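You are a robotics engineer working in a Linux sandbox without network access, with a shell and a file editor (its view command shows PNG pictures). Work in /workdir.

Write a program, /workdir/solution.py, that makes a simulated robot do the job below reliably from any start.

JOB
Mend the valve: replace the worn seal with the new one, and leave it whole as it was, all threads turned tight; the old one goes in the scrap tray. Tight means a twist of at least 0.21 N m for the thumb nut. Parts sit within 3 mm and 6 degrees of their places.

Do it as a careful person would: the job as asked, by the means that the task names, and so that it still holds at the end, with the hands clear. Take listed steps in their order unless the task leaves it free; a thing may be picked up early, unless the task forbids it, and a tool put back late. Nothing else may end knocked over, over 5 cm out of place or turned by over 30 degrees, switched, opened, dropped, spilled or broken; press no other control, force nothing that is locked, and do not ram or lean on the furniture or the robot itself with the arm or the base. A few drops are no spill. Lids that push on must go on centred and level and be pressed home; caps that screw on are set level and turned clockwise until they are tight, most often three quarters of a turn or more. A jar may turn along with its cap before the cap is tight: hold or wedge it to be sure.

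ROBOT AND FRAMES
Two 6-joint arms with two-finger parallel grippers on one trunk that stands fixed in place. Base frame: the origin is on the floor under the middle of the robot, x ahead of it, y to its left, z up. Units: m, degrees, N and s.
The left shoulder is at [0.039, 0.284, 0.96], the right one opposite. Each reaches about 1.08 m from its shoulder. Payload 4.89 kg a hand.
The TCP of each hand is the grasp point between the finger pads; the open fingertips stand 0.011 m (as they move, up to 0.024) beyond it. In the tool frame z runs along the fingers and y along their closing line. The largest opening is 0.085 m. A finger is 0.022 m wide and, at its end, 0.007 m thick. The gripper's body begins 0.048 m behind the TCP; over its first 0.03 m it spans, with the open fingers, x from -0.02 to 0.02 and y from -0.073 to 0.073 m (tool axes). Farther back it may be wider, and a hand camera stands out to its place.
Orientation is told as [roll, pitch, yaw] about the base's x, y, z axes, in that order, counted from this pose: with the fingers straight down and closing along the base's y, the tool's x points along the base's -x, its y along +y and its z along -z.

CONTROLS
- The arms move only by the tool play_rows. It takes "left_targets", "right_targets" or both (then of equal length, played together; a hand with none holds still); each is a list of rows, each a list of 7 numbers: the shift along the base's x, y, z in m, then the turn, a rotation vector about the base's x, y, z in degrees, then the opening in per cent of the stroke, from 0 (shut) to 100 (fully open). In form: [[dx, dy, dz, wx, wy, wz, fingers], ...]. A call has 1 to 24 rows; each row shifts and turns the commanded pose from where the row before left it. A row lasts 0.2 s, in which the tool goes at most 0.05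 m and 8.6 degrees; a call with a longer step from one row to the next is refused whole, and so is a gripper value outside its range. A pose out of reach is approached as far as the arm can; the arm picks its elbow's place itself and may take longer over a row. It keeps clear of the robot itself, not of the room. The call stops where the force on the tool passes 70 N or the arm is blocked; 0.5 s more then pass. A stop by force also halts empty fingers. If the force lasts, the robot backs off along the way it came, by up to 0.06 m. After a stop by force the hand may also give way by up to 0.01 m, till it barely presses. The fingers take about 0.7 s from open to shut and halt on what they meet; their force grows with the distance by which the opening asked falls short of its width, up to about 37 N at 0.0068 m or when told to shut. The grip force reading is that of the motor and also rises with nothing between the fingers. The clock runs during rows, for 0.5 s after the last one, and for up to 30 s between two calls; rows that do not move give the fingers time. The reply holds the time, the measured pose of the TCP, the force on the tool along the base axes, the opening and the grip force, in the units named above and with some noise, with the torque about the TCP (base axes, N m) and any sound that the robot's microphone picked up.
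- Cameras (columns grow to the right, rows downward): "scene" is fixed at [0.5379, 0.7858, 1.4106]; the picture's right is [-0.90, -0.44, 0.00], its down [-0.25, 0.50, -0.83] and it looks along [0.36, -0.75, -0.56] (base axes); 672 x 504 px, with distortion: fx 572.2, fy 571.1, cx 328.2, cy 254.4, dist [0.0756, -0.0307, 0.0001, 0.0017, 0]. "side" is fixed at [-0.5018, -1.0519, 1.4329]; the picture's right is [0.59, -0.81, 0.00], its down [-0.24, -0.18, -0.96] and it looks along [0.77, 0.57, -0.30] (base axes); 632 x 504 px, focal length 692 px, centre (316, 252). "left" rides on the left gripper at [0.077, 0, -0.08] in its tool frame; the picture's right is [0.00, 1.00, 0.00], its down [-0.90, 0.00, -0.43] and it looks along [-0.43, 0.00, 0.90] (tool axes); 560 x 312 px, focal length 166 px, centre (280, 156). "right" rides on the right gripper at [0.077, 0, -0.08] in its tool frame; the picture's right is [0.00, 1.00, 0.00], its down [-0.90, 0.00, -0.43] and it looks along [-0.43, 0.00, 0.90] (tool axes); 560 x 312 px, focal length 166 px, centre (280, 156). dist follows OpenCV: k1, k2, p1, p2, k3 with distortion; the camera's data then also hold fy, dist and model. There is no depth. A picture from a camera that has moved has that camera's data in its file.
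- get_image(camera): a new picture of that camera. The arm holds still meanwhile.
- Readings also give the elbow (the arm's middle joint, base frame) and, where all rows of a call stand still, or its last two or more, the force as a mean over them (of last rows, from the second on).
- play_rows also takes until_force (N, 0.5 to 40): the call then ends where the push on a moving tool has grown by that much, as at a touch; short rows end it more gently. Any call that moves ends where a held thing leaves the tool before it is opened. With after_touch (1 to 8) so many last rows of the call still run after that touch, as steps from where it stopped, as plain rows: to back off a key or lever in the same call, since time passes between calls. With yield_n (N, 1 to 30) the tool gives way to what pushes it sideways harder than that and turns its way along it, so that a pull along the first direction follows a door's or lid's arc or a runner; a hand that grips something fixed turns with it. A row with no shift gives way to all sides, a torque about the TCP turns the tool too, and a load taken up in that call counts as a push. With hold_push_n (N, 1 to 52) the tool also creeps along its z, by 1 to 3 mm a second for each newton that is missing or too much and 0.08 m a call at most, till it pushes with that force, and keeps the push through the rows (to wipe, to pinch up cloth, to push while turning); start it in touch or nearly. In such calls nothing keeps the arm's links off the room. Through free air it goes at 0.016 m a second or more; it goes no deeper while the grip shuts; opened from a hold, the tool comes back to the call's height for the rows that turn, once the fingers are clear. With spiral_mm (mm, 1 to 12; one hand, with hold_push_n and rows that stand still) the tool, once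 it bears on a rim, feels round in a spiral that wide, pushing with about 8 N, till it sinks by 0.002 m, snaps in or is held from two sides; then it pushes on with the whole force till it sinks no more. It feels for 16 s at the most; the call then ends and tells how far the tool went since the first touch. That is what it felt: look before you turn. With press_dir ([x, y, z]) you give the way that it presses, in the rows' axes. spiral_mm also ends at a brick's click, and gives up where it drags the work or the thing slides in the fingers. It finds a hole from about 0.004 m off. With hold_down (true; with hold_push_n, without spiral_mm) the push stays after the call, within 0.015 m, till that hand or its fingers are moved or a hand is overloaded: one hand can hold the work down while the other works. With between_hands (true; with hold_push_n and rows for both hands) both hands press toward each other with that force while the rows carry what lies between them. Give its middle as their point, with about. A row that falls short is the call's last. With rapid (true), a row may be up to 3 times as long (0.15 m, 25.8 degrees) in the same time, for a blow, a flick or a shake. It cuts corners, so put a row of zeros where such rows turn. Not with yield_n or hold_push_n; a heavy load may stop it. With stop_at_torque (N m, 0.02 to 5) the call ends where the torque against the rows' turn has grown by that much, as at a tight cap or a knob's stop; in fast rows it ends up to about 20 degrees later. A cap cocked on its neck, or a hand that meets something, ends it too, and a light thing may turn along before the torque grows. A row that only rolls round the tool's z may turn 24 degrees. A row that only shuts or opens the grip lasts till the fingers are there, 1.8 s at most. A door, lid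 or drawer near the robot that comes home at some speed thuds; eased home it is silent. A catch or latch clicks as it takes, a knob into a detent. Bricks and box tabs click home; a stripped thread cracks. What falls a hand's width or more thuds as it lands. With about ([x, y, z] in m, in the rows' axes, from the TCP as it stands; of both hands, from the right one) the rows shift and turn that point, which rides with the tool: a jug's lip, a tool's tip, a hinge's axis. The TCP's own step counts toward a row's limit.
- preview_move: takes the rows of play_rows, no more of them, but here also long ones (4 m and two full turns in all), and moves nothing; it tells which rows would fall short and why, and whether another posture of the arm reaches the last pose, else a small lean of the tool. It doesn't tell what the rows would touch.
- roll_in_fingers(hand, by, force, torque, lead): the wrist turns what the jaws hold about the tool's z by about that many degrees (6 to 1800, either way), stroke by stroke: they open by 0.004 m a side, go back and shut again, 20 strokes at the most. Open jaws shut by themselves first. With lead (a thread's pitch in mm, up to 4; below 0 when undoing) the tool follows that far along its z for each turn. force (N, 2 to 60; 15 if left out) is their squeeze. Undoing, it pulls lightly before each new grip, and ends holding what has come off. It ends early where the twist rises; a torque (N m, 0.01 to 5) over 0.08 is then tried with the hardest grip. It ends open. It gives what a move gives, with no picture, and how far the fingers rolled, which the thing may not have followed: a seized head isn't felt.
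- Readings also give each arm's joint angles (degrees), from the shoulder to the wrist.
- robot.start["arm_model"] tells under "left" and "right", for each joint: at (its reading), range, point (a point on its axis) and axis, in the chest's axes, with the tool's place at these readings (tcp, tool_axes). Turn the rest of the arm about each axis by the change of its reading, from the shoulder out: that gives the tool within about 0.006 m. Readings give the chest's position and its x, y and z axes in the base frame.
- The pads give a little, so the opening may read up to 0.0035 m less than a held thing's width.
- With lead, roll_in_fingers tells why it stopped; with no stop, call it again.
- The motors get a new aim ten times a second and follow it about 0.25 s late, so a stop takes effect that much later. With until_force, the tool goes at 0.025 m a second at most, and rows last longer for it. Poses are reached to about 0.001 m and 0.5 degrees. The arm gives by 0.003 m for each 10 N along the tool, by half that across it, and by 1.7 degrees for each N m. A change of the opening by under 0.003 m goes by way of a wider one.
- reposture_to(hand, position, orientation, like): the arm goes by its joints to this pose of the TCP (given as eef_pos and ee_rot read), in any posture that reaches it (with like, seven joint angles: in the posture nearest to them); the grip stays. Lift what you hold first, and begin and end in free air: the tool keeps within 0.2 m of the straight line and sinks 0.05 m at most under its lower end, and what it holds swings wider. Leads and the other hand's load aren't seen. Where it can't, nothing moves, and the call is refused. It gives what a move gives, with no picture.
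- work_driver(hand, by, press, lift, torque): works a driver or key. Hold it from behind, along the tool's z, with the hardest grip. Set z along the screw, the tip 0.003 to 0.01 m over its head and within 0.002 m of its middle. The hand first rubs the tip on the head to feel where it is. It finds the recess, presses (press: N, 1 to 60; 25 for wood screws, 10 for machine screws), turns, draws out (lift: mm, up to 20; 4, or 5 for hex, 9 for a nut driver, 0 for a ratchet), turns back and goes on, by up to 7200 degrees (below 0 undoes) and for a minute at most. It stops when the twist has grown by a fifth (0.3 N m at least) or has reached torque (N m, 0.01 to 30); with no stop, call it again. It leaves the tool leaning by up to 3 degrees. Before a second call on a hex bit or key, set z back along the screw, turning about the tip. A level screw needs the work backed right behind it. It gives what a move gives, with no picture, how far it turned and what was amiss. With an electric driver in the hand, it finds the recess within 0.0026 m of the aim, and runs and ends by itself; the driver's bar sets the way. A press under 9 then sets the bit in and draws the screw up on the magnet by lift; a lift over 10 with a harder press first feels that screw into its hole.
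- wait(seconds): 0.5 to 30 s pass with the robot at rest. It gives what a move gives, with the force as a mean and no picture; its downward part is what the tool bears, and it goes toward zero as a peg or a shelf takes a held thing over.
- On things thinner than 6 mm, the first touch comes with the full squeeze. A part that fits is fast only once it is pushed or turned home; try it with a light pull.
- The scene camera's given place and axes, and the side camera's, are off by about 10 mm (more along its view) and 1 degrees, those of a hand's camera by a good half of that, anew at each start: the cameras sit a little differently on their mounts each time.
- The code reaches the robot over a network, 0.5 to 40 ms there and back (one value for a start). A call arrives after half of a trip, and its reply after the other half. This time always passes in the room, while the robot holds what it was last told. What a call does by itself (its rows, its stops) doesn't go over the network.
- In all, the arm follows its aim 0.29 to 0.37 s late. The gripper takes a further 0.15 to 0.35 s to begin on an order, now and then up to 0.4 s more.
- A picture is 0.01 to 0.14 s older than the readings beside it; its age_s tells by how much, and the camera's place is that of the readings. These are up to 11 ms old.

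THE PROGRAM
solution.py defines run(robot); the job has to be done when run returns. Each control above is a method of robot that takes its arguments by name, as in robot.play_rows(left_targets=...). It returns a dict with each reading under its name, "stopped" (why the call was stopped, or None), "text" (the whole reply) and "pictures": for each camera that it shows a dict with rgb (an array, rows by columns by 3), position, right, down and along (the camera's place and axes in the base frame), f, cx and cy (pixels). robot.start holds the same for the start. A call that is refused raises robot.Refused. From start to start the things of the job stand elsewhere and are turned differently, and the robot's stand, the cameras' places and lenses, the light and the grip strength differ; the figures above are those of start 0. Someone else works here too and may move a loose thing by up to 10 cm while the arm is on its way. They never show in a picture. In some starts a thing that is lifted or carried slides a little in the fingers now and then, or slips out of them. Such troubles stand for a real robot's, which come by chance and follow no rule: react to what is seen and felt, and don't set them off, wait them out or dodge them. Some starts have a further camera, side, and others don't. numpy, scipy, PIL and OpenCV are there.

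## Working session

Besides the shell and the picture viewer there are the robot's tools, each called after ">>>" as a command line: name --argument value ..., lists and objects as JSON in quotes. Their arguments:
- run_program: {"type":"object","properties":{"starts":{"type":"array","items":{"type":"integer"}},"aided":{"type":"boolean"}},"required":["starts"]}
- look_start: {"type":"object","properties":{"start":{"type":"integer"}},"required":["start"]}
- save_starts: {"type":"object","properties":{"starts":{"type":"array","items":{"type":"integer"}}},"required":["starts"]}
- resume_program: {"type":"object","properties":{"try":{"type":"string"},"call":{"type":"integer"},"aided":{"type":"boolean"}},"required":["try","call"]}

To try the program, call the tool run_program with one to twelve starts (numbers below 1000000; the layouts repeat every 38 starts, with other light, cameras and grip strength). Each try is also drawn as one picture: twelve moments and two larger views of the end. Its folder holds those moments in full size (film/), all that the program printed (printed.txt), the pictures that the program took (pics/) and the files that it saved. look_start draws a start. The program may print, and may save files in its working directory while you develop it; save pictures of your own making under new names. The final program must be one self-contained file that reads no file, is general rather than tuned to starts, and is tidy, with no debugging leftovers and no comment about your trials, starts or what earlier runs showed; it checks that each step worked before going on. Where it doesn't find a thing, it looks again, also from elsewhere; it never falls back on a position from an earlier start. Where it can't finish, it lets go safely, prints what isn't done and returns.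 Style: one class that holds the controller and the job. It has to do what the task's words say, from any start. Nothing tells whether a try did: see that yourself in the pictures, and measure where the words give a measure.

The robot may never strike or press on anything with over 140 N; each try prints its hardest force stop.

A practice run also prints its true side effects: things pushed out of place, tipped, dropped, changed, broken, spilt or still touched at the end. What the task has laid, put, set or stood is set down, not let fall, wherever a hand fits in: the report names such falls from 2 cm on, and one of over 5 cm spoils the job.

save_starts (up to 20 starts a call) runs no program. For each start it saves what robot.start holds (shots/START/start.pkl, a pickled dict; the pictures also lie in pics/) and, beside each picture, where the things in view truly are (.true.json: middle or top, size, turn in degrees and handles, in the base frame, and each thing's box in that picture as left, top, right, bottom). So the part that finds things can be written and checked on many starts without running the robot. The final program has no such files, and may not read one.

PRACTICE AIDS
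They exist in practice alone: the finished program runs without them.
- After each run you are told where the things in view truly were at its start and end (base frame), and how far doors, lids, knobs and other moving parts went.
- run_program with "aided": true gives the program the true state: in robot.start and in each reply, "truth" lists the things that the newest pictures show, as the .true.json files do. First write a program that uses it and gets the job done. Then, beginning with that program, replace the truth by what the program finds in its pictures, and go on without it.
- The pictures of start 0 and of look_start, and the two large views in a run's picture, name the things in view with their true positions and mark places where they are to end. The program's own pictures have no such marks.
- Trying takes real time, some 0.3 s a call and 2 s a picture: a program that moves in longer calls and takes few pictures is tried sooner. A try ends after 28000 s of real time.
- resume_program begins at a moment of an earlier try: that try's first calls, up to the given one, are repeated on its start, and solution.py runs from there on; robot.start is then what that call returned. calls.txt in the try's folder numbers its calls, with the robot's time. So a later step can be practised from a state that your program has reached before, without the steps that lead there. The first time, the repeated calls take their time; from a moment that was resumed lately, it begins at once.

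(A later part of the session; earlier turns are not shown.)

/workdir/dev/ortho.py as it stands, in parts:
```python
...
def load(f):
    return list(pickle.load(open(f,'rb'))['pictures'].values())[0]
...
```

```bash
cd /workdir
cat > dev/vision.py <<'E'
"""Replace the seal of a multiport valve with a two-armed robot.

The hand cameras are first calibrated on the closed valve. Every part is then found by its colour,
measured by fitting its edges, and measured once more in the fingers before it is fitted by touch.
Lengths are in m, angles in degrees, and poses are 4 x 4 matrices in the robot's base frame.
"""
import cv2
import numpy as np
from scipy.spatial.transform import Rotation


# ---------------------------------------------------------------- poses

def pose(x=0.0, y=0.0, z=0.0, yaw=0.0, pitch=0.0):
    """A shift, a turn about z and a turn about the turned y."""
    result = np.eye(4)
    result[:3, :3] = Rotation.from_euler('yz', [pitch, yaw], degrees=True).as_matrix()
    result[:3, 3] = x, y, z
    return result


def twist(step):
    """The pose made of a shift and a rotation vector."""
    result = np.eye(4)
    result[:3, :3] = Rotation.from_rotvec(step[3:], degrees=True).as_matrix()
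    result[:3, 3] = step[:3]
    return result


def apply(frame, points):
    return points @ frame[:3, :3].T + frame[:3, 3]


def yaw_of(frame):
    return np.degrees(np.arctan2(-frame[0, 1], frame[1, 1]))


def lean_of(frame):
    return np.degrees(np.arccos(np.clip(frame[2, 2], -1, 1)))


def wrap(angle, period=360.0):
    return (angle + period / 2) % period - period / 2


# ---------------------------------------------------------------- shapes

def circle(radius, z, x=0.0, y=0.0):
    """Edge points and their tangents, as rows of six numbers."""
    angle = np.linspace(0, 2 * np.pi, int(np.clip(radius * 2000, 12, 110)), endpoint=False)
    cos, sin = np.cos(angle), np.sin(angle)
    return np.column_stack([x + radius * cos, y + radius * sin, z + 0 * cos, -sin, cos, 0 * cos])


def line(start, end):
    start, end = np.array(start, float), np.array(end, float)
    length = np.linalg.norm(end - start)
    count = max(4, int(length / 0.003))
    points = start + np.outer((np.arange(count) + 0.5) / count, end - start)
    return np.hstack([points, np.tile((end - start) / length, (count, 1))])


def rectangle(x0, x1, y0, y1, z):
    corners = [(x0, y0, z), (x1, y0, z), (x1, y1, z), (x0, y1, z)]
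    return np.vstack([line(corners[i - 1], corners[i]) for i in range(4)])


def moved(edges, frame):
    return np.hstack([apply(frame, edges[:, :3]), edges[:, 3:] @ frame[:3, :3].T])


def cylinder(radius, z0, z1, x=0.0, y=0.0):
    """A solid: whether it is round, its lowest corner and its highest corner."""
    return True, np.array([x - radius, y - radius, z0]), np.array([x + radius, y + radius, z1])


def block(x0, x1, y0, y1, z0, z1):
    return False, np.array([x0, y0, z0]), np.array([x1, y1, z1])


def hidden(solids, eye, points):
    """Which of the points lie behind one of the solids, seen from the eye."""
    rays = points - eye
    rays[np.abs(rays) < 1e-9] = 1e-9
    result = np.zeros(len(points), bool)
    for is_round, low, high in solids:
        low, high = low + 0.0003, high - 0.0003
        first, second = (low - eye) / rays, (high - eye) / rays
        enter, leave = np.minimum(first, second).max(1), np.maximum(first, second).min(1)
        if is_round:
            offset, flat = eye[:2] - (low + high)[:2] / 2, rays[:, :2]
            a, b = (flat ** 2).sum(1), flat @ offset
            root = np.sqrt(np.maximum(b ** 2 - a * (offset @ offset - (high[0] - low[0]) ** 2 / 4), 0))
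            enter, leave = np.maximum(enter, (-b - root) / a), np.minimum(leave, (-b + root) / a)
        result |= (enter < leave) & (enter < 1) & (leave > 0)
    return result


def fingertip(opening):
    """How far the fingertips stand beyond the TCP."""
    return 0.024 - 0.013 * (opening / 0.085) ** 2.3


def gripper_solids(opening):
    """The gripper, a little oversize, in the hand's frame: z up along the fingers, x away from the camera."""
    tip, gap = -fingertip(opening), opening / 2
    solids = [block(-0.03, 0.03, -0.08, 0.08, 0.046, 0.07)]
    for side in (1, -1):
        solids.append(block(-0.0125, 0.0125, *sorted([side * (gap - 0.0012), side * (gap + 0.011)]), tip - 0.0015, 0.05))
        solids.append(block(-0.016, 0.016, *sorted([side * (gap + 0.003), side * (gap + 0.022)]), tip + 0.026, 0.05))
        solids.append(block(-0.021, 0.021, *sorted([side * gap, side * (gap + 0.045)]), tip + 0.042, 0.06))
    return solids


STUD_OFFSET = 0.08
STUDS = (-STUD_OFFSET, STUD_OFFSET)
SPOKE = np.vstack([line((side, 0.015, 0.005), (side, 0.042, 0.005)) for side in (-0.0025, 0.0025)])

# A part's frame is at its foot, on the valve's axis, with y along the two studs. Its `top` is the height of
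# its main upper face, `footprint` tells which points of that plane it covers, and it repeats after `period`.
NUT = dict(
    colour='yellow', top=0.017, period=0, radius=0.0145,
    footprint=lambda x, y: np.hypot(x, y) < 0.0145,
    solids=[cylinder(0.0143, 0, 0.017)],
    edges=np.vstack([circle(0.0142, 0.017), circle(0.0033, 0.017), circle(0.0142, 0.001)]))
COVER = dict(
    colour='blue', top=0.009, period=180, radius=0.094,
    footprint=lambda x, y: (np.hypot(x, y) < 0.068) | (np.hypot(x, abs(y) - STUD_OFFSET) < 0.0135),
    solids=[cylinder(0.068, 0, 0.009), cylinder(0.02, 0, 0.029)] + [cylinder(0.0135, 0, 0.009, y=y) for y in STUDS],
    edges=np.vstack([circle(0.068, 0.009), circle(0.02, 0.029), circle(0.0097, 0.029)]
                    + [circle(radius, 0.009, y=y) for y in STUDS for radius in (0.0135, 0.0037)]))
ROTOR = dict(
    colour='grey', top=0.02, period=0, radius=0.052,
    footprint=lambda x, y: np.hypot(x, y) < 0.052,
    solids=[cylinder(0.052, 0, 0.02), cylinder(0.009, 0, 0.057), block(-0.0055, 0.0055, -0.0055, 0.0055, 0, 0.075)],
    edges=np.vstack([circle(0.052, 0.02), circle(0.052, 0), circle(0.009, 0.057)]))
NEW_SEAL = dict(
    colour='red', top=0.005, period=60, radius=0.053,
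    footprint=lambda x, y: (np.hypot(x, y) < 0.053) & (
        (abs(np.hypot(x, y) - 0.028) > 0.017) | (np.hypot(x, y) * abs(np.sin(3 * np.arctan2(x, y))) < 0.009)),
    solids=[cylinder(0.011, 0, 0.02)],
    edges=np.vstack([circle(0.053, 0.005), circle(0.045, 0.005), circle(0.011, 0.02)]
                    + [moved(SPOKE, pose(yaw=yaw)) for yaw in range(0, 360, 60)]))
WORN_SEAL = dict(NEW_SEAL, colour='grey')
HANDLE = dict(
    colour='grey', top=0.022, period=360, radius=0.086,
    footprint=lambda x, y: (np.maximum(abs(x), abs(y)) < 0.014) | ((abs(y) < 0.007) & (x > -0.086) & (x < 0.029)),
    solids=[block(-0.014, 0.014, -0.014, 0.014, 0, 0.026), block(-0.086, 0, -0.008, 0.008, 0.011, 0.023)],
    edges=np.vstack([rectangle(-0.014, 0.014, -0.014, 0.014, 0.026), rectangle(-0.086, 0, -0.008, 0.008, 0.023)]))
TRAY = dict(
    colour='yellow', top=0.015, period=90, radius=0.106,
    footprint=lambda x, y: np.maximum(abs(x), abs(y)) < 0.075,
    solids=[],
    edges=rectangle(-0.075, 0.075, -0.075, 0.075, 0.025))
CLOSED_VALVE = dict(
    COVER,
    footprint=lambda x, y: np.hypot(x, y) < 0.068, period=0,
    solids=[cylinder(0.068, 0, 0.009), block(-0.016, 0.031, -0.016, 0.016, 0, 0.061),
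            block(-0.089, 0, -0.011, 0.011, 0.038, 0.058)] + [cylinder(0.0143, 0, 0.026, y=y) for y in STUDS],
    edges=np.vstack([circle(0.068, 0.009)] + [circle(radius, 0.026, y=y) for y in STUDS for radius in (0.0142, 0.0033)]))


# ---------------------------------------------------------------- pictures

def make_view(picture, hand=None, opening=None):
    """A picture made ready for measuring; hand is the pose of the hand that carries its camera."""
    rgb = picture['rgb']
    matrix = np.array([[picture['f'], 0, picture['cx'] - 0.5], [0, picture.get('fy', picture['f']), picture['cy'] - 0.5], [0, 0, 1]])
    if picture.get('dist') is not None:
        rgb = cv2.undistort(rgb, matrix, np.array(picture['dist'], float))
    camera = np.eye(4)
    axes = np.column_stack([picture['right'], picture['down'], picture['along']])
    camera[:3, :3], camera[:3, 3] = Rotation.from_matrix(axes).as_matrix(), picture['position']
    return dict(log=np.log(rgb.astype(np.float32) + 12), tone=np.sqrt(rgb.astype(np.float32) + 12), matrix=matrix,
                camera=camera, hand=hand, gripper=[] if hand is None else gripper_solids(opening))


def project(view, points, camera=None):
    local = apply(np.linalg.inv(view['camera'] if camera is None else camera), points)
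    return (local @ view['matrix'].T)[:, :2] / np.maximum(local[:, 2:], 1e-3)


def in_sight(view, points):
    """Which points fall in the picture and clear of the gripper."""
    height, width = view['log'].shape[:2]
    pixels = project(view, points)
    result = ((pixels > 3) & (pixels < [width - 4, height - 4])).all(1)
    if view['gripper']:
        to_hand = np.linalg.inv(view['hand'])
        result[result] = ~hidden(view['gripper'], apply(to_hand, view['camera'][:3, 3]), apply(to_hand, points[result]))
    return result


def sample(image, pixels):
    pixels = pixels.astype(np.float32)
    return cv2.remap(image, pixels[..., 0], pixels[..., 1], cv2.INTER_CUBIC, borderMode=cv2.BORDER_REPLICATE)


def likeness(log, colour, seen):
    """From 0 to 1: how much each pixel has the colour, whatever its brightness."""
    red, green, blue = np.moveaxis(log, -1, 0)
    if colour == 'blue':
        value = (blue - red - 0.1) / 0.25
    elif colour == 'red':
        value = (red - green - np.maximum(green - blue, 0) - 0.12) / 0.25
    elif colour == 'yellow':
        value = (2 * green - red - blue - 0.12) / 0.22
    else:
        cool = blue - red - np.percentile((blue - red)[seen], 30)
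        value = np.minimum((cool - 0.08) / 0.16, (0.85 - cool) / 0.15)
    return np.clip(value, 0, 1).astype(np.float32)


def candidates(view, part, around, span, foot, count=3):
    """Poses of an upright part with its foot at a given height, within span of a point: (score, pose), best first."""
    cell = max(part['radius'] / 40, span / 170, 0.0008)
    margin = 0.012 + 2 * cell
    half = int((part['radius'] + margin) / cell)
    axis = np.arange(-int(span / cell) - half, int(span / cell) + half + 1) * cell
    x, y = np.meshgrid(around[0] + axis, around[1] + axis, indexing='ij')
    points = np.column_stack([x.ravel(), y.ravel(), np.full(x.size, foot + part['top'])])
    seen = in_sight(view, points).reshape(x.shape)
    if not seen.any():
        return []
    like = seen * likeness(sample(view['log'], project(view, points).reshape(*x.shape, 2)), part['colour'], seen)
    u, v = np.meshgrid(*[np.arange(-half, half + 1) * cell] * 2, indexing='ij')
    yaws = np.arange(0, max(part['period'], 1), 6.0) - part['period'] / 2
    scores = []
    for yaw in np.radians(yaws):
        inside = part['footprint'](u * np.cos(yaw) + v * np.sin(yaw), v * np.cos(yaw) - u * np.sin(yaw))
        distance = cv2.distanceTransform((~inside).astype(np.uint8), cv2.DIST_L2, 3) * cell
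        means = []
        for mask in (inside, (distance > 0) & (distance < margin)):
            kernel = mask.astype(np.float32) / mask.sum()
            share = cv2.matchTemplate(seen.astype(np.float32), kernel, cv2.TM_CCORR)
            means.append(cv2.matchTemplate(like, kernel, cv2.TM_CCORR) / np.maximum(share, 0.6))
        scores.append(means[0] - means[1])
    best, turn = np.max(scores, 0), np.argmax(scores, 0)
    result = []
    for _ in range(count):
        i, j = np.unravel_index(best.argmax(), best.shape)
        if best[i, j] < 0.2:
            break
        result.append((best[i, j], pose(x[i + half, j + half], y[i + half, j + half], foot, yaws[turn[i, j]])))
        cv2.circle(best, (int(j), int(i)), half // 2, 0, -1)
    return result


def match_edges(view, part, place, camera, reach):
    """For each visible edge point: its index, the picture's edge within reach (pixels), its normal and strength."""
    edges = moved(part['edges'], place)
    eye = apply(np.linalg.inv(place), camera[:3, 3])
    visible = in_sight(dict(view, camera=camera), edges[:, :3]) & ~hidden(part['solids'], eye, part['edges'][:, :3])
    index = np.flatnonzero(visible)
    if not len(index):
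        return index, np.zeros((0, 2)), np.zeros((0, 2)), np.zeros(0)
    pixels = project(view, edges[index, :3], camera)
    tangent = project(view, edges[index, :3] + 1e-4 * edges[index, 3:], camera) - pixels
    tangent /= np.linalg.norm(tangent, axis=1, keepdims=True) + 1e-12
    normal = tangent[:, ::-1] * [1, -1]
    offsets = np.arange(-reach - 1, reach + 1.01, 0.25)
    across = pixels[:, None] + offsets[None, :, None] * normal[:, None]
    profile = np.median([sample(view['tone'], across + shift * tangent[:, None]) for shift in (-1, 0, 1)], axis=0)
    slope = np.linalg.norm(profile[:, 6:] - profile[:, :-6], axis=2)
    left, middle, right = slope[:, :-2], slope[:, 1:-1], slope[:, 2:]
    offsets = offsets[4:-4]
    merit = np.sqrt(middle) * (middle >= left) * (middle >= right) * np.exp(-(offsets / reach) ** 2)
    rows, peak = np.arange(len(index)), merit.argmax(1)
    left, middle, right = left[rows, peak], middle[rows, peak], right[rows, peak]
    shift = offsets[peak] + 0.125 * np.clip((right - left) / np.maximum(2 * middle - left - right, 1e-6), -1, 1)
    return index, pixels + shift[:, None] * normal, normal, middle * (merit[rows, peak] > 0)


def fit(views, part, start, spread, frame=None, mount_spread=(0,) * 6, reaches=(6, 4, 2.5, 1.5, 1.5)):
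    """Fit a part's pose, and the cameras' common mounting error, to the edges in the views.

    The spreads tell how far each may shift and turn, the part's in the axes of frame. Returns the pose,
    the mounting error and the share of the visible edges that the pictures bear out.
    """
    frame = start if frame is None else frame
    local = np.linalg.inv(frame) @ start
    scale = np.array([*spread, *mount_spread], float)
    free = np.flatnonzero(scale)

    def state(values):
        steps = np.zeros(12)
        steps[free] = values * scale[free]
        return frame @ twist(steps[:6]) @ local, twist(steps[6:])

    def misses(values):
        place, mount = state(values)
        return np.concatenate([
            ((project(view, apply(place, part['edges'][index, :3]), view['camera'] @ mount) - target) * normal).sum(1)
            for view, (index, target, normal, _) in zip(views, matches)])

    values = np.zeros(len(free))
    for reach in reaches:
        place, mount = state(values)
        matches = [match_edges(view, part, place, view['camera'] @ mount, reach) for view in views]
        trust = np.clip(np.concatenate([match[3] for match in matches]) / 1.5, 0, 1) ** 2
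        for _ in range(4):
            miss = misses(values)
            slopes = np.column_stack([(misses(values + 1e-3 * unit) - miss) / 1e-3 for unit in np.eye(len(free))])
            weighted = slopes.T * trust / (1 + (miss / (0.25 * reach)) ** 2)
            values = values - np.linalg.solve(weighted @ slopes + np.eye(len(free)), weighted @ miss + values)
    support = np.sum(np.minimum(4 * trust, 1) * np.exp(-(misses(values) / 0.8) ** 2)) / max(len(trust), 0.3 * len(part['edges']))
    return *state(values), support
E
cat > dev/vt.py <<'E'
import sys,pickle,json,glob,time
sys.path.insert(0,'/workdir/dev')
exec(open('/workdir/dev/vision.py').read())
np.set_printoptions(precision=2,suppress=True,linewidth=200)
CAM=np.eye(4)
def hand_from_cam(p):
    v=make_view(p); s=np.hypot(.4306,.9025)
    M=np.eye(4); M[:3,:3]=Rotation.from_matrix(np.column_stack([[0,1,0],[.9025,0,.4306],[.4306,0,-.9025]])).as_matrix(); M[:3,3]=[-.077,0,.0802]
    return v['camera']@np.linalg.inv(M)
def lv(f,opening=None,mount=None):
    r=pickle.load(open(f,'rb')); p=list(r['pictures'].values())[0]
    if opening is None: opening=r['reading'][6] if 'reading' in r else 0.085
    v=make_view(p,hand_from_cam(p),opening); v['rgb']=p['rgb']; v['truth']=r.get('truth')
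    if mount is not None: v['camera']=v['camera']@mount
    return v
def draw(v,part,place,sc=3,pad=25,gripper=False):
    idx,tg,n,st=match_edges(v,part,place,v['camera'],1.5)
    px=project(v,apply(place,part['edges'][idx,:3]))
    im=cv2.resize(((v['rgb']/255.)**.75*255).astype('uint8'),None,fx=sc,fy=sc,interpolation=cv2.INTER_CUBIC)
    for a,b,s in zip(px,tg,st):
        good=s>.6 and np.linalg.norm(a-b)<.8
        cv2.circle(im,tuple(np.round(((a+.5)*sc-.5)*4).astype(int).tolist()),4,(0,255,0) if good else (255,0,0),-1,cv2.LINE_AA,2)
    if pad is None or not len(px): return im
    lo=np.maximum(px.min(0)-pad,0).astype(int)*sc; hi=(px.max(0)+pad).astype(int)*sc
    return im[lo[1]:hi[1],lo[0]:hi[0]]
def sheet(ims,cols,size,out='/workdir/v1.png'):
    rows=(len(ims)+cols-1)//cols; M=np.zeros((rows*size[1],cols*size[0],3),'uint8')
    for k,i in enumerate(ims):
        s=min(size[0]/i.shape[1],size[1]/i.shape[0]); i=cv2.resize(i,(int(i.shape[1]*s),int(i.shape[0]*s)),interpolation=cv2.INTER_AREA if s<1 else cv2.INTER_CUBIC)
        M[k//cols*size[1]:k//cols*size[1]+i.shape[0],k%cols*size[0]:k%cols*size[0]+i.shape[1]]=i
    cv2.imwrite(out,M[:,:,::-1])
def six(T): return np.r_[T[:3,3]*1000,Rotation.from_matrix(T[:3,:3]).as_rotvec(degrees=True)]
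def truthV(s):
    c=[t for t in json.load(open(f'/workdir/shots/{s%38}/pics/000_right.true.json'))['things'] if t['name']=='valve cover'][0]['centre']
    return pose(c[0],c[1],.84)
E
cat > dev/t1.py <<'E'
exec(open('/workdir/dev/vt.py').read())
mounts={}; ims=[]
for s in (0,1,2,11,15,16,25,32):
    V=truthV(s)
    for h in ('right','left'):
        t0=time.time()
        vs=[lv(f'runs/013_start{s}/{h}{i}.pkl') for i in range(7)]
        A=[];b=[];sup=[]
        for v in vs:
            c=max((c for z in np.arange(-.03,.031,.01) for c in candidates(v,CLOSED_VALVE,V[:3,3],.04,.84+z,1)),key=lambda c:c[0])
            P,_,q=fit([v],CLOSED_VALVE,c[1],[.01,.01,.01,0,0,5]); sup.append(q)
            A.append(np.hstack([np.eye(3),-v['camera'][:3,:3]])); b.append(P[:3,3])
        x=np.linalg.lstsq(np.vstack(A),np.concatenate(b),rcond=None)[0]
        M0=pose(*x[3:])
        for v in vs: v['camera']=v['camera']@M0
        P,M,q=fit(vs,CLOSED_VALVE,pose(*x[:3]),[.01,.01,.01,0,0,5],mount_spread=[.01]*3+[1]*3)
        print(s,h,'err',six(np.linalg.inv(V)@P)[[0,1,2,5]],'mount',six(M0@M),round(q,2),np.array(sup),round(time.time()-t0,1))
        mounts[s,h]=M0@M
        if h=='right':
            v=vs[1+len(ims)%6]; v['camera']=v['camera']@M; ims.append(draw(v,CLOSED_VALVE,P,pad=10))
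pickle.dump(mounts,open('dev/mounts.pkl','wb')); sheet(ims,4,(480,440))
E
python3 dev/t1.py
```

```text
Traceback (most recent call last):
  File "/workdir/dev/t1.py", line 10, in <module>
    c=max((c for z in np.arange(-.03,.031,.01) for c in candidates(v,CLOSED_VALVE,V[:3,3],.04,.84+z,1)),key=lambda c:c[0])
  File "/workdir/dev/t1.py", line 10, in <genexpr>
    c=max((c for z in np.arange(-.03,.031,.01) for c in candidates(v,CLOSED_VALVE,V[:3,3],.04,.84+z,1)),key=lambda c:c[0])
                                                        ~~~~~~~~~~^^^^^^^^^^^^^^^^^^^^^^^^^^^^^^^^^^^^
  File "<string>", line 235, in candidates
cv2.error: OpenCV(4.12.0) /io/opencv/modules/imgproc/src/templmatch.cpp:1168: error: (-215:Assertion failed) (depth == CV_8U || depth == CV_32F) && type == _templ.type() && _img.dims() <= 2 in function 'matchTemplate'
```

View /workdir/v1.png

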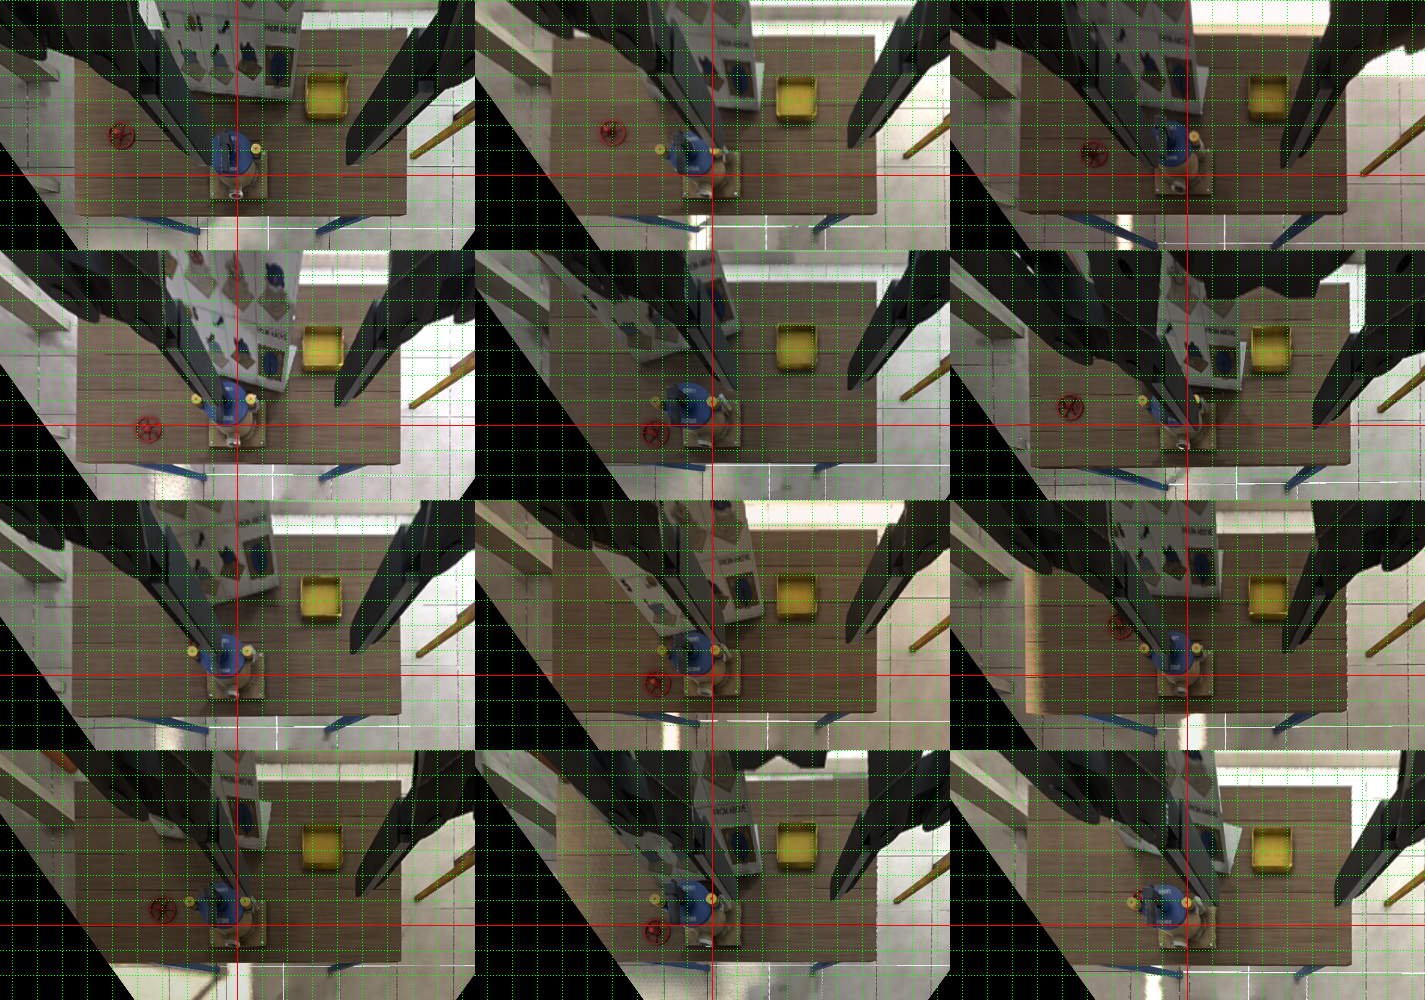

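```bash
cd /workdir && ls && ls dev && cat dev/vision.py
```

```text
dev
m_scene0.png
m_scene1.png
pics
runs
shots
solution.py
start0
summ.py
v1.png
v2.png
base.py
cal0.npy
cal0.py
e1.py
e2.py
e3.py
e4.py
e5.py
e6.py
e7.py
e8.py
e9.py
mont.py
ortho.py
t1.py
tab.py
vision.py
vt.py
"""Replace the seal of a multiport valve with a two-armed robot.

The hand cameras are first calibrated on the closed valve. Every part is then found by its colour,
measured by fitting its edges, and measured once more in the fingers before it is fitted by touch.
Lengths are in m, angles in degrees, and poses are 4 x 4 matrices in the robot's base frame.
"""
import cv2
import numpy as np
from scipy.spatial.transform import Rotation


# ---------------------------------------------------------------- poses

def pose(x=0.0, y=0.0, z=0.0, yaw=0.0, pitch=0.0):
    """A shift, a turn about z and a turn about the turned y."""
    result = np.eye(4)
    result[:3, :3] = Rotation.from_euler('yz', [pitch, yaw], degrees=True).as_matrix()
    result[:3, 3] = x, y, z
    return result


def twist(step):
    """The pose made of a shift and a rotation vector."""
    result = np.eye(4)
    result[:3, :3] = Rotation.from_rotvec(step[3:], degrees=True).as_matrix()
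    result[:3, 3] = step[:3]
    return result


def apply(frame, points):
    return points @ frame[:3, :3].T + frame[:3, 3]


def yaw_of(frame):
    return np.degrees(np.arctan2(-frame[0, 1], frame[1, 1]))


def lean_of(frame):
    return np.degrees(np.arccos(np.clip(frame[2, 2], -1, 1)))


def wrap(angle, period=360.0):
    return (angle + period / 2) % period - period / 2


# ---------------------------------------------------------------- shapes

def circle(radius, z, x=0.0, y=0.0):
    """Edge points and their tangents, as rows of six numbers."""
    angle = np.linspace(0, 2 * np.pi, int(np.clip(radius * 2000, 12, 110)), endpoint=False)
    cos, sin = np.cos(angle), np.sin(angle)
    return np.column_stack([x + radius * cos, y + radius * sin, z + 0 * cos, -sin, cos, 0 * cos])


def line(start, end):
    start, end = np.array(start, float), np.array(end, float)
    length = np.linalg.norm(end - start)
    count = max(4, int(length / 0.003))
    points = start + np.outer((np.arange(count) + 0.5) / count, end - start)
    return np.hstack([points, np.tile((end - start) / length, (count, 1))])


def rectangle(x0, x1, y0, y1, z):
    corners = [(x0, y0, z), (x1, y0, z), (x1, y1, z), (x0, y1, z)]
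    return np.vstack([line(corners[i - 1], corners[i]) for i in range(4)])


def moved(edges, frame):
    return np.hstack([apply(frame, edges[:, :3]), edges[:, 3:] @ frame[:3, :3].T])


def cylinder(radius, z0, z1, x=0.0, y=0.0):
    """A solid: whether it is round, its lowest corner and its highest corner."""
    return True, np.array([x - radius, y - radius, z0]), np.array([x + radius, y + radius, z1])


def block(x0, x1, y0, y1, z0, z1):
    return False, np.array([x0, y0, z0]), np.array([x1, y1, z1])


def hidden(solids, eye, points):
    """Which of the points lie behind one of the solids, seen from the eye."""
    rays = points - eye
    rays[np.abs(rays) < 1e-9] = 1e-9
    result = np.zeros(len(points), bool)
    for is_round, low, high in solids:
        low, high = low + 0.0003, high - 0.0003
        first, second = (low - eye) / rays, (high - eye) / rays
        enter, leave = np.minimum(first, second).max(1), np.maximum(first, second).min(1)
        if is_round:
            offset, flat = eye[:2] - (low + high)[:2] / 2, rays[:, :2]
            a, b = (flat ** 2).sum(1), flat @ offset
            root = np.sqrt(np.maximum(b ** 2 - a * (offset @ offset - (high[0] - low[0]) ** 2 / 4), 0))
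            enter, leave = np.maximum(enter, (-b - root) / a), np.minimum(leave, (-b + root) / a)
        result |= (enter < leave) & (enter < 1) & (leave > 0)
    return result


def fingertip(opening):
    """How far the fingertips stand beyond the TCP."""
    return 0.024 - 0.013 * (opening / 0.085) ** 2.3


def gripper_solids(opening):
    """The gripper, a little oversize, in the hand's frame: z up along the fingers, x away from the camera."""
    tip, gap = -fingertip(opening), opening / 2
    solids = [block(-0.03, 0.03, -0.08, 0.08, 0.046, 0.07)]
    for side in (1, -1):
        solids.append(block(-0.0125, 0.0125, *sorted([side * (gap - 0.0012), side * (gap + 0.011)]), tip - 0.0015, 0.05))
        solids.append(block(-0.016, 0.016, *sorted([side * (gap + 0.003), side * (gap + 0.022)]), tip + 0.026, 0.05))
        solids.append(block(-0.021, 0.021, *sorted([side * gap, side * (gap + 0.045)]), tip + 0.042, 0.06))
    return solids


STUD_OFFSET = 0.08
STUDS = (-STUD_OFFSET, STUD_OFFSET)
SPOKE = np.vstack([line((side, 0.015, 0.005), (side, 0.042, 0.005)) for side in (-0.0025, 0.0025)])

# A part's frame is at its foot, on the valve's axis, with y along the two studs. Its `top` is the height of
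# its main upper face, `footprint` tells which points of that plane it covers, and it repeats after `period`.
NUT = dict(
    colour='yellow', top=0.017, period=0, radius=0.0145,
    footprint=lambda x, y: np.hypot(x, y) < 0.0145,
    solids=[cylinder(0.0143, 0, 0.017)],
    edges=np.vstack([circle(0.0142, 0.017), circle(0.0033, 0.017), circle(0.0142, 0.001)]))
COVER = dict(
    colour='blue', top=0.009, period=180, radius=0.094,
    footprint=lambda x, y: (np.hypot(x, y) < 0.068) | (np.hypot(x, abs(y) - STUD_OFFSET) < 0.0135),
    solids=[cylinder(0.068, 0, 0.009), cylinder(0.02, 0, 0.029)] + [cylinder(0.0135, 0, 0.009, y=y) for y in STUDS],
    edges=np.vstack([circle(0.068, 0.009), circle(0.02, 0.029), circle(0.0097, 0.029)]
                    + [circle(radius, 0.009, y=y) for y in STUDS for radius in (0.0135, 0.0037)]))
ROTOR = dict(
    colour='grey', top=0.02, period=0, radius=0.052,
    footprint=lambda x, y: np.hypot(x, y) < 0.052,
    solids=[cylinder(0.052, 0, 0.02), cylinder(0.009, 0, 0.057), block(-0.0055, 0.0055, -0.0055, 0.0055, 0, 0.075)],
    edges=np.vstack([circle(0.052, 0.02), circle(0.052, 0), circle(0.009, 0.057)]))
NEW_SEAL = dict(
    colour='red', top=0.005, period=60, radius=0.053,
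    footprint=lambda x, y: (np.hypot(x, y) < 0.053) & (
        (abs(np.hypot(x, y) - 0.028) > 0.017) | (np.hypot(x, y) * abs(np.sin(3 * np.arctan2(x, y))) < 0.009)),
    solids=[cylinder(0.011, 0, 0.02)],
    edges=np.vstack([circle(0.053, 0.005), circle(0.045, 0.005), circle(0.011, 0.02)]
                    + [moved(SPOKE, pose(yaw=yaw)) for yaw in range(0, 360, 60)]))
WORN_SEAL = dict(NEW_SEAL, colour='grey')
HANDLE = dict(
    colour='grey', top=0.022, period=360, radius=0.086,
    footprint=lambda x, y: (np.maximum(abs(x), abs(y)) < 0.014) | ((abs(y) < 0.007) & (x > -0.086) & (x < 0.029)),
    solids=[block(-0.014, 0.014, -0.014, 0.014, 0, 0.026), block(-0.086, 0, -0.008, 0.008, 0.011, 0.023)],
    edges=np.vstack([rectangle(-0.014, 0.014, -0.014, 0.014, 0.026), rectangle(-0.086, 0, -0.008, 0.008, 0.023)]))
TRAY = dict(
    colour='yellow', top=0.015, period=90, radius=0.106,
    footprint=lambda x, y: np.maximum(abs(x), abs(y)) < 0.075,
    solids=[],
    edges=rectangle(-0.075, 0.075, -0.075, 0.075, 0.025))
CLOSED_VALVE = dict(
    COVER,
    footprint=lambda x, y: np.hypot(x, y) < 0.068, period=0,
    solids=[cylinder(0.068, 0, 0.009), block(-0.016, 0.031, -0.016, 0.016, 0, 0.061),
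            block(-0.089, 0, -0.011, 0.011, 0.038, 0.058)] + [cylinder(0.0143, 0, 0.026, y=y) for y in STUDS],
    edges=np.vstack([circle(0.068, 0.009)] + [circle(radius, 0.026, y=y) for y in STUDS for radius in (0.0142, 0.0033)]))


# ---------------------------------------------------------------- pictures

def make_view(picture, hand=None, opening=None):
    """A picture made ready for measuring; hand is the pose of the hand that carries its camera."""
    rgb = picture['rgb']
    matrix = np.array([[picture['f'], 0, picture['cx'] - 0.5], [0, picture.get('fy', picture['f']), picture['cy'] - 0.5], [0, 0, 1]])
    if picture.get('dist') is not None:
        rgb = cv2.undistort(rgb, matrix, np.array(picture['dist'], float))
    camera = np.eye(4)
    axes = np.column_stack([picture['right'], picture['down'], picture['along']])
    camera[:3, :3], camera[:3, 3] = Rotation.from_matrix(axes).as_matrix(), picture['position']
    return dict(log=np.log(rgb.astype(np.float32) + 12), tone=np.sqrt(rgb.astype(np.float32) + 12), matrix=matrix,
                camera=camera, hand=hand, gripper=[] if hand is None else gripper_solids(opening))


def project(view, points, camera=None):
    local = apply(np.linalg.inv(view['camera'] if camera is None else camera), points)
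    return (local @ view['matrix'].T)[:, :2] / np.maximum(local[:, 2:], 1e-3)


def in_sight(view, points):
    """Which points fall in the picture and clear of the gripper."""
    height, width = view['log'].shape[:2]
    pixels = project(view, points)
    result = ((pixels > 3) & (pixels < [width - 4, height - 4])).all(1)
    if view['gripper']:
        to_hand = np.linalg.inv(view['hand'])
        result[result] = ~hidden(view['gripper'], apply(to_hand, view['camera'][:3, 3]), apply(to_hand, points[result]))
    return result


def sample(image, pixels):
    pixels = pixels.astype(np.float32)
    return cv2.remap(image, pixels[..., 0], pixels[..., 1], cv2.INTER_CUBIC, borderMode=cv2.BORDER_REPLICATE)


def likeness(log, colour, seen):
    """From 0 to 1: how much each pixel has the colour, whatever its brightness."""
    red, green, blue = np.moveaxis(log, -1, 0)
    if colour == 'blue':
        value = (blue - red - 0.1) / 0.25
    elif colour == 'red':
        value = (red - green - np.maximum(green - blue, 0) - 0.12) / 0.25
    elif colour == 'yellow':
        value = (2 * green - red - blue - 0.12) / 0.22
    else:
        cool = blue - red - np.percentile((blue - red)[seen], 30)
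        value = np.minimum((cool - 0.08) / 0.16, (0.85 - cool) / 0.15)
    return np.clip(value, 0, 1).astype(np.float32)


def candidates(view, part, around, span, foot, count=3):
    """Poses of an upright part with its foot at a given height, within span of a point: (score, pose), best first."""
    cell = max(part['radius'] / 40, span / 170, 0.0008)
    margin = 0.012 + 2 * cell
    half = int((part['radius'] + margin) / cell)
    axis = np.arange(-int(span / cell) - half, int(span / cell) + half + 1) * cell
    x, y = np.meshgrid(around[0] + axis, around[1] + axis, indexing='ij')
    points = np.column_stack([x.ravel(), y.ravel(), np.full(x.size, foot + part['top'])])
    seen = in_sight(view, points).reshape(x.shape)
    if not seen.any():
        return []
    like = seen * likeness(sample(view['log'], project(view, points).reshape(*x.shape, 2)), part['colour'], seen)
    u, v = np.meshgrid(*[np.arange(-half, half + 1) * cell] * 2, indexing='ij')
    yaws = np.arange(0, max(part['period'], 1), 6.0) - part['period'] / 2
    scores = []
    for yaw in np.radians(yaws):
        inside = part['footprint'](u * np.cos(yaw) + v * np.sin(yaw), v * np.cos(yaw) - u * np.sin(yaw))
        distance = cv2.distanceTransform((~inside).astype(np.uint8), cv2.DIST_L2, 3) * cell
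        means = []
        for mask in (inside, (distance > 0) & (distance < margin)):
            kernel = mask.astype(np.float32) / mask.sum()
            share = cv2.matchTemplate(seen.astype(np.float32), kernel, cv2.TM_CCORR)
            means.append(cv2.matchTemplate(like, kernel, cv2.TM_CCORR) / np.maximum(share, 0.6))
        scores.append(means[0] - means[1])
    best, turn = np.max(scores, 0), np.argmax(scores, 0)
    result = []
    for _ in range(count):
        i, j = np.unravel_index(best.argmax(), best.shape)
        if best[i, j] < 0.2:
            break
        result.append((best[i, j], pose(x[i + half, j + half], y[i + half, j + half], foot, yaws[turn[i, j]])))
        cv2.circle(best, (int(j), int(i)), half // 2, 0, -1)
    return result


def match_edges(view, part, place, camera, reach):
    """For each visible edge point: its index, the picture's edge within reach (pixels), its normal and strength."""
    edges = moved(part['edges'], place)
    eye = apply(np.linalg.inv(place), camera[:3, 3])
    visible = in_sight(dict(view, camera=camera), edges[:, :3]) & ~hidden(part['solids'], eye, part['edges'][:, :3])
    index = np.flatnonzero(visible)
    if not len(index):
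        return index, np.zeros((0, 2)), np.zeros((0, 2)), np.zeros(0)
    pixels = project(view, edges[index, :3], camera)
    tangent = project(view, edges[index, :3] + 1e-4 * edges[index, 3:], camera) - pixels
    tangent /= np.linalg.norm(tangent, axis=1, keepdims=True) + 1e-12
    normal = tangent[:, ::-1] * [1, -1]
    offsets = np.arange(-reach - 1, reach + 1.01, 0.25)
    across = pixels[:, None] + offsets[None, :, None] * normal[:, None]
    profile = np.median([sample(view['tone'], across + shift * tangent[:, None]) for shift in (-1, 0, 1)], axis=0)
    slope = np.linalg.norm(profile[:, 6:] - profile[:, :-6], axis=2)
    left, middle, right = slope[:, :-2], slope[:, 1:-1], slope[:, 2:]
    offsets = offsets[4:-4]
    merit = np.sqrt(middle) * (middle >= left) * (middle >= right) * np.exp(-(offsets / reach) ** 2)
    rows, peak = np.arange(len(index)), merit.argmax(1)
    left, middle, right = left[rows, peak], middle[rows, peak], right[rows, peak]
    shift = offsets[peak] + 0.125 * np.clip((right - left) / np.maximum(2 * middle - left - right, 1e-6), -1, 1)
    return index, pixels + shift[:, None] * normal, normal, middle * (merit[rows, peak] > 0)


def fit(views, part, start, spread, frame=None, mount_spread=(0,) * 6, reaches=(6, 4, 2.5, 1.5, 1.5)):
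    """Fit a part's pose, and the cameras' common mounting error, to the edges in the views.

    The spreads tell how far each may shift and turn, the part's in the axes of frame. Returns the pose,
    the mounting error and the share of the visible edges that the pictures bear out.
    """
    frame = start if frame is None else frame
    local = np.linalg.inv(frame) @ start
    scale = np.array([*spread, *mount_spread], float)
    free = np.flatnonzero(scale)

    def state(values):
        steps = np.zeros(12)
        steps[free] = values * scale[free]
        return frame @ twist(steps[:6]) @ local, twist(steps[6:])

    def misses(values):
        place, mount = state(values)
        return np.concatenate([
            ((project(view, apply(place, part['edges'][index, :3]), view['camera'] @ mount) - target) * normal).sum(1)
            for view, (index, target, normal, _) in zip(views, matches)])

    values = np.zeros(len(free))
    for reach in reaches:
        place, mount = state(values)
        matches = [match_edges(view, part, place, view['camera'] @ mount, reach) for view in views]
        trust = np.clip(np.concatenate([match[3] for match in matches]) / 1.5, 0, 1) ** 2
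        for _ in range(4):
            miss = misses(values)
            slopes = np.column_stack([(misses(values + 1e-3 * unit) - miss) / 1e-3 for unit in np.eye(len(free))])
            weighted = slopes.T * trust / (1 + (miss / (0.25 * reach)) ** 2)
            values = values - np.linalg.solve(weighted @ slopes + np.eye(len(free)), weighted @ miss + values)
    support = np.sum(np.minimum(4 * trust, 1) * np.exp(-(misses(values) / 0.8) ** 2)) / max(len(trust), 0.3 * len(part['edges']))
    return *state(values), support
```

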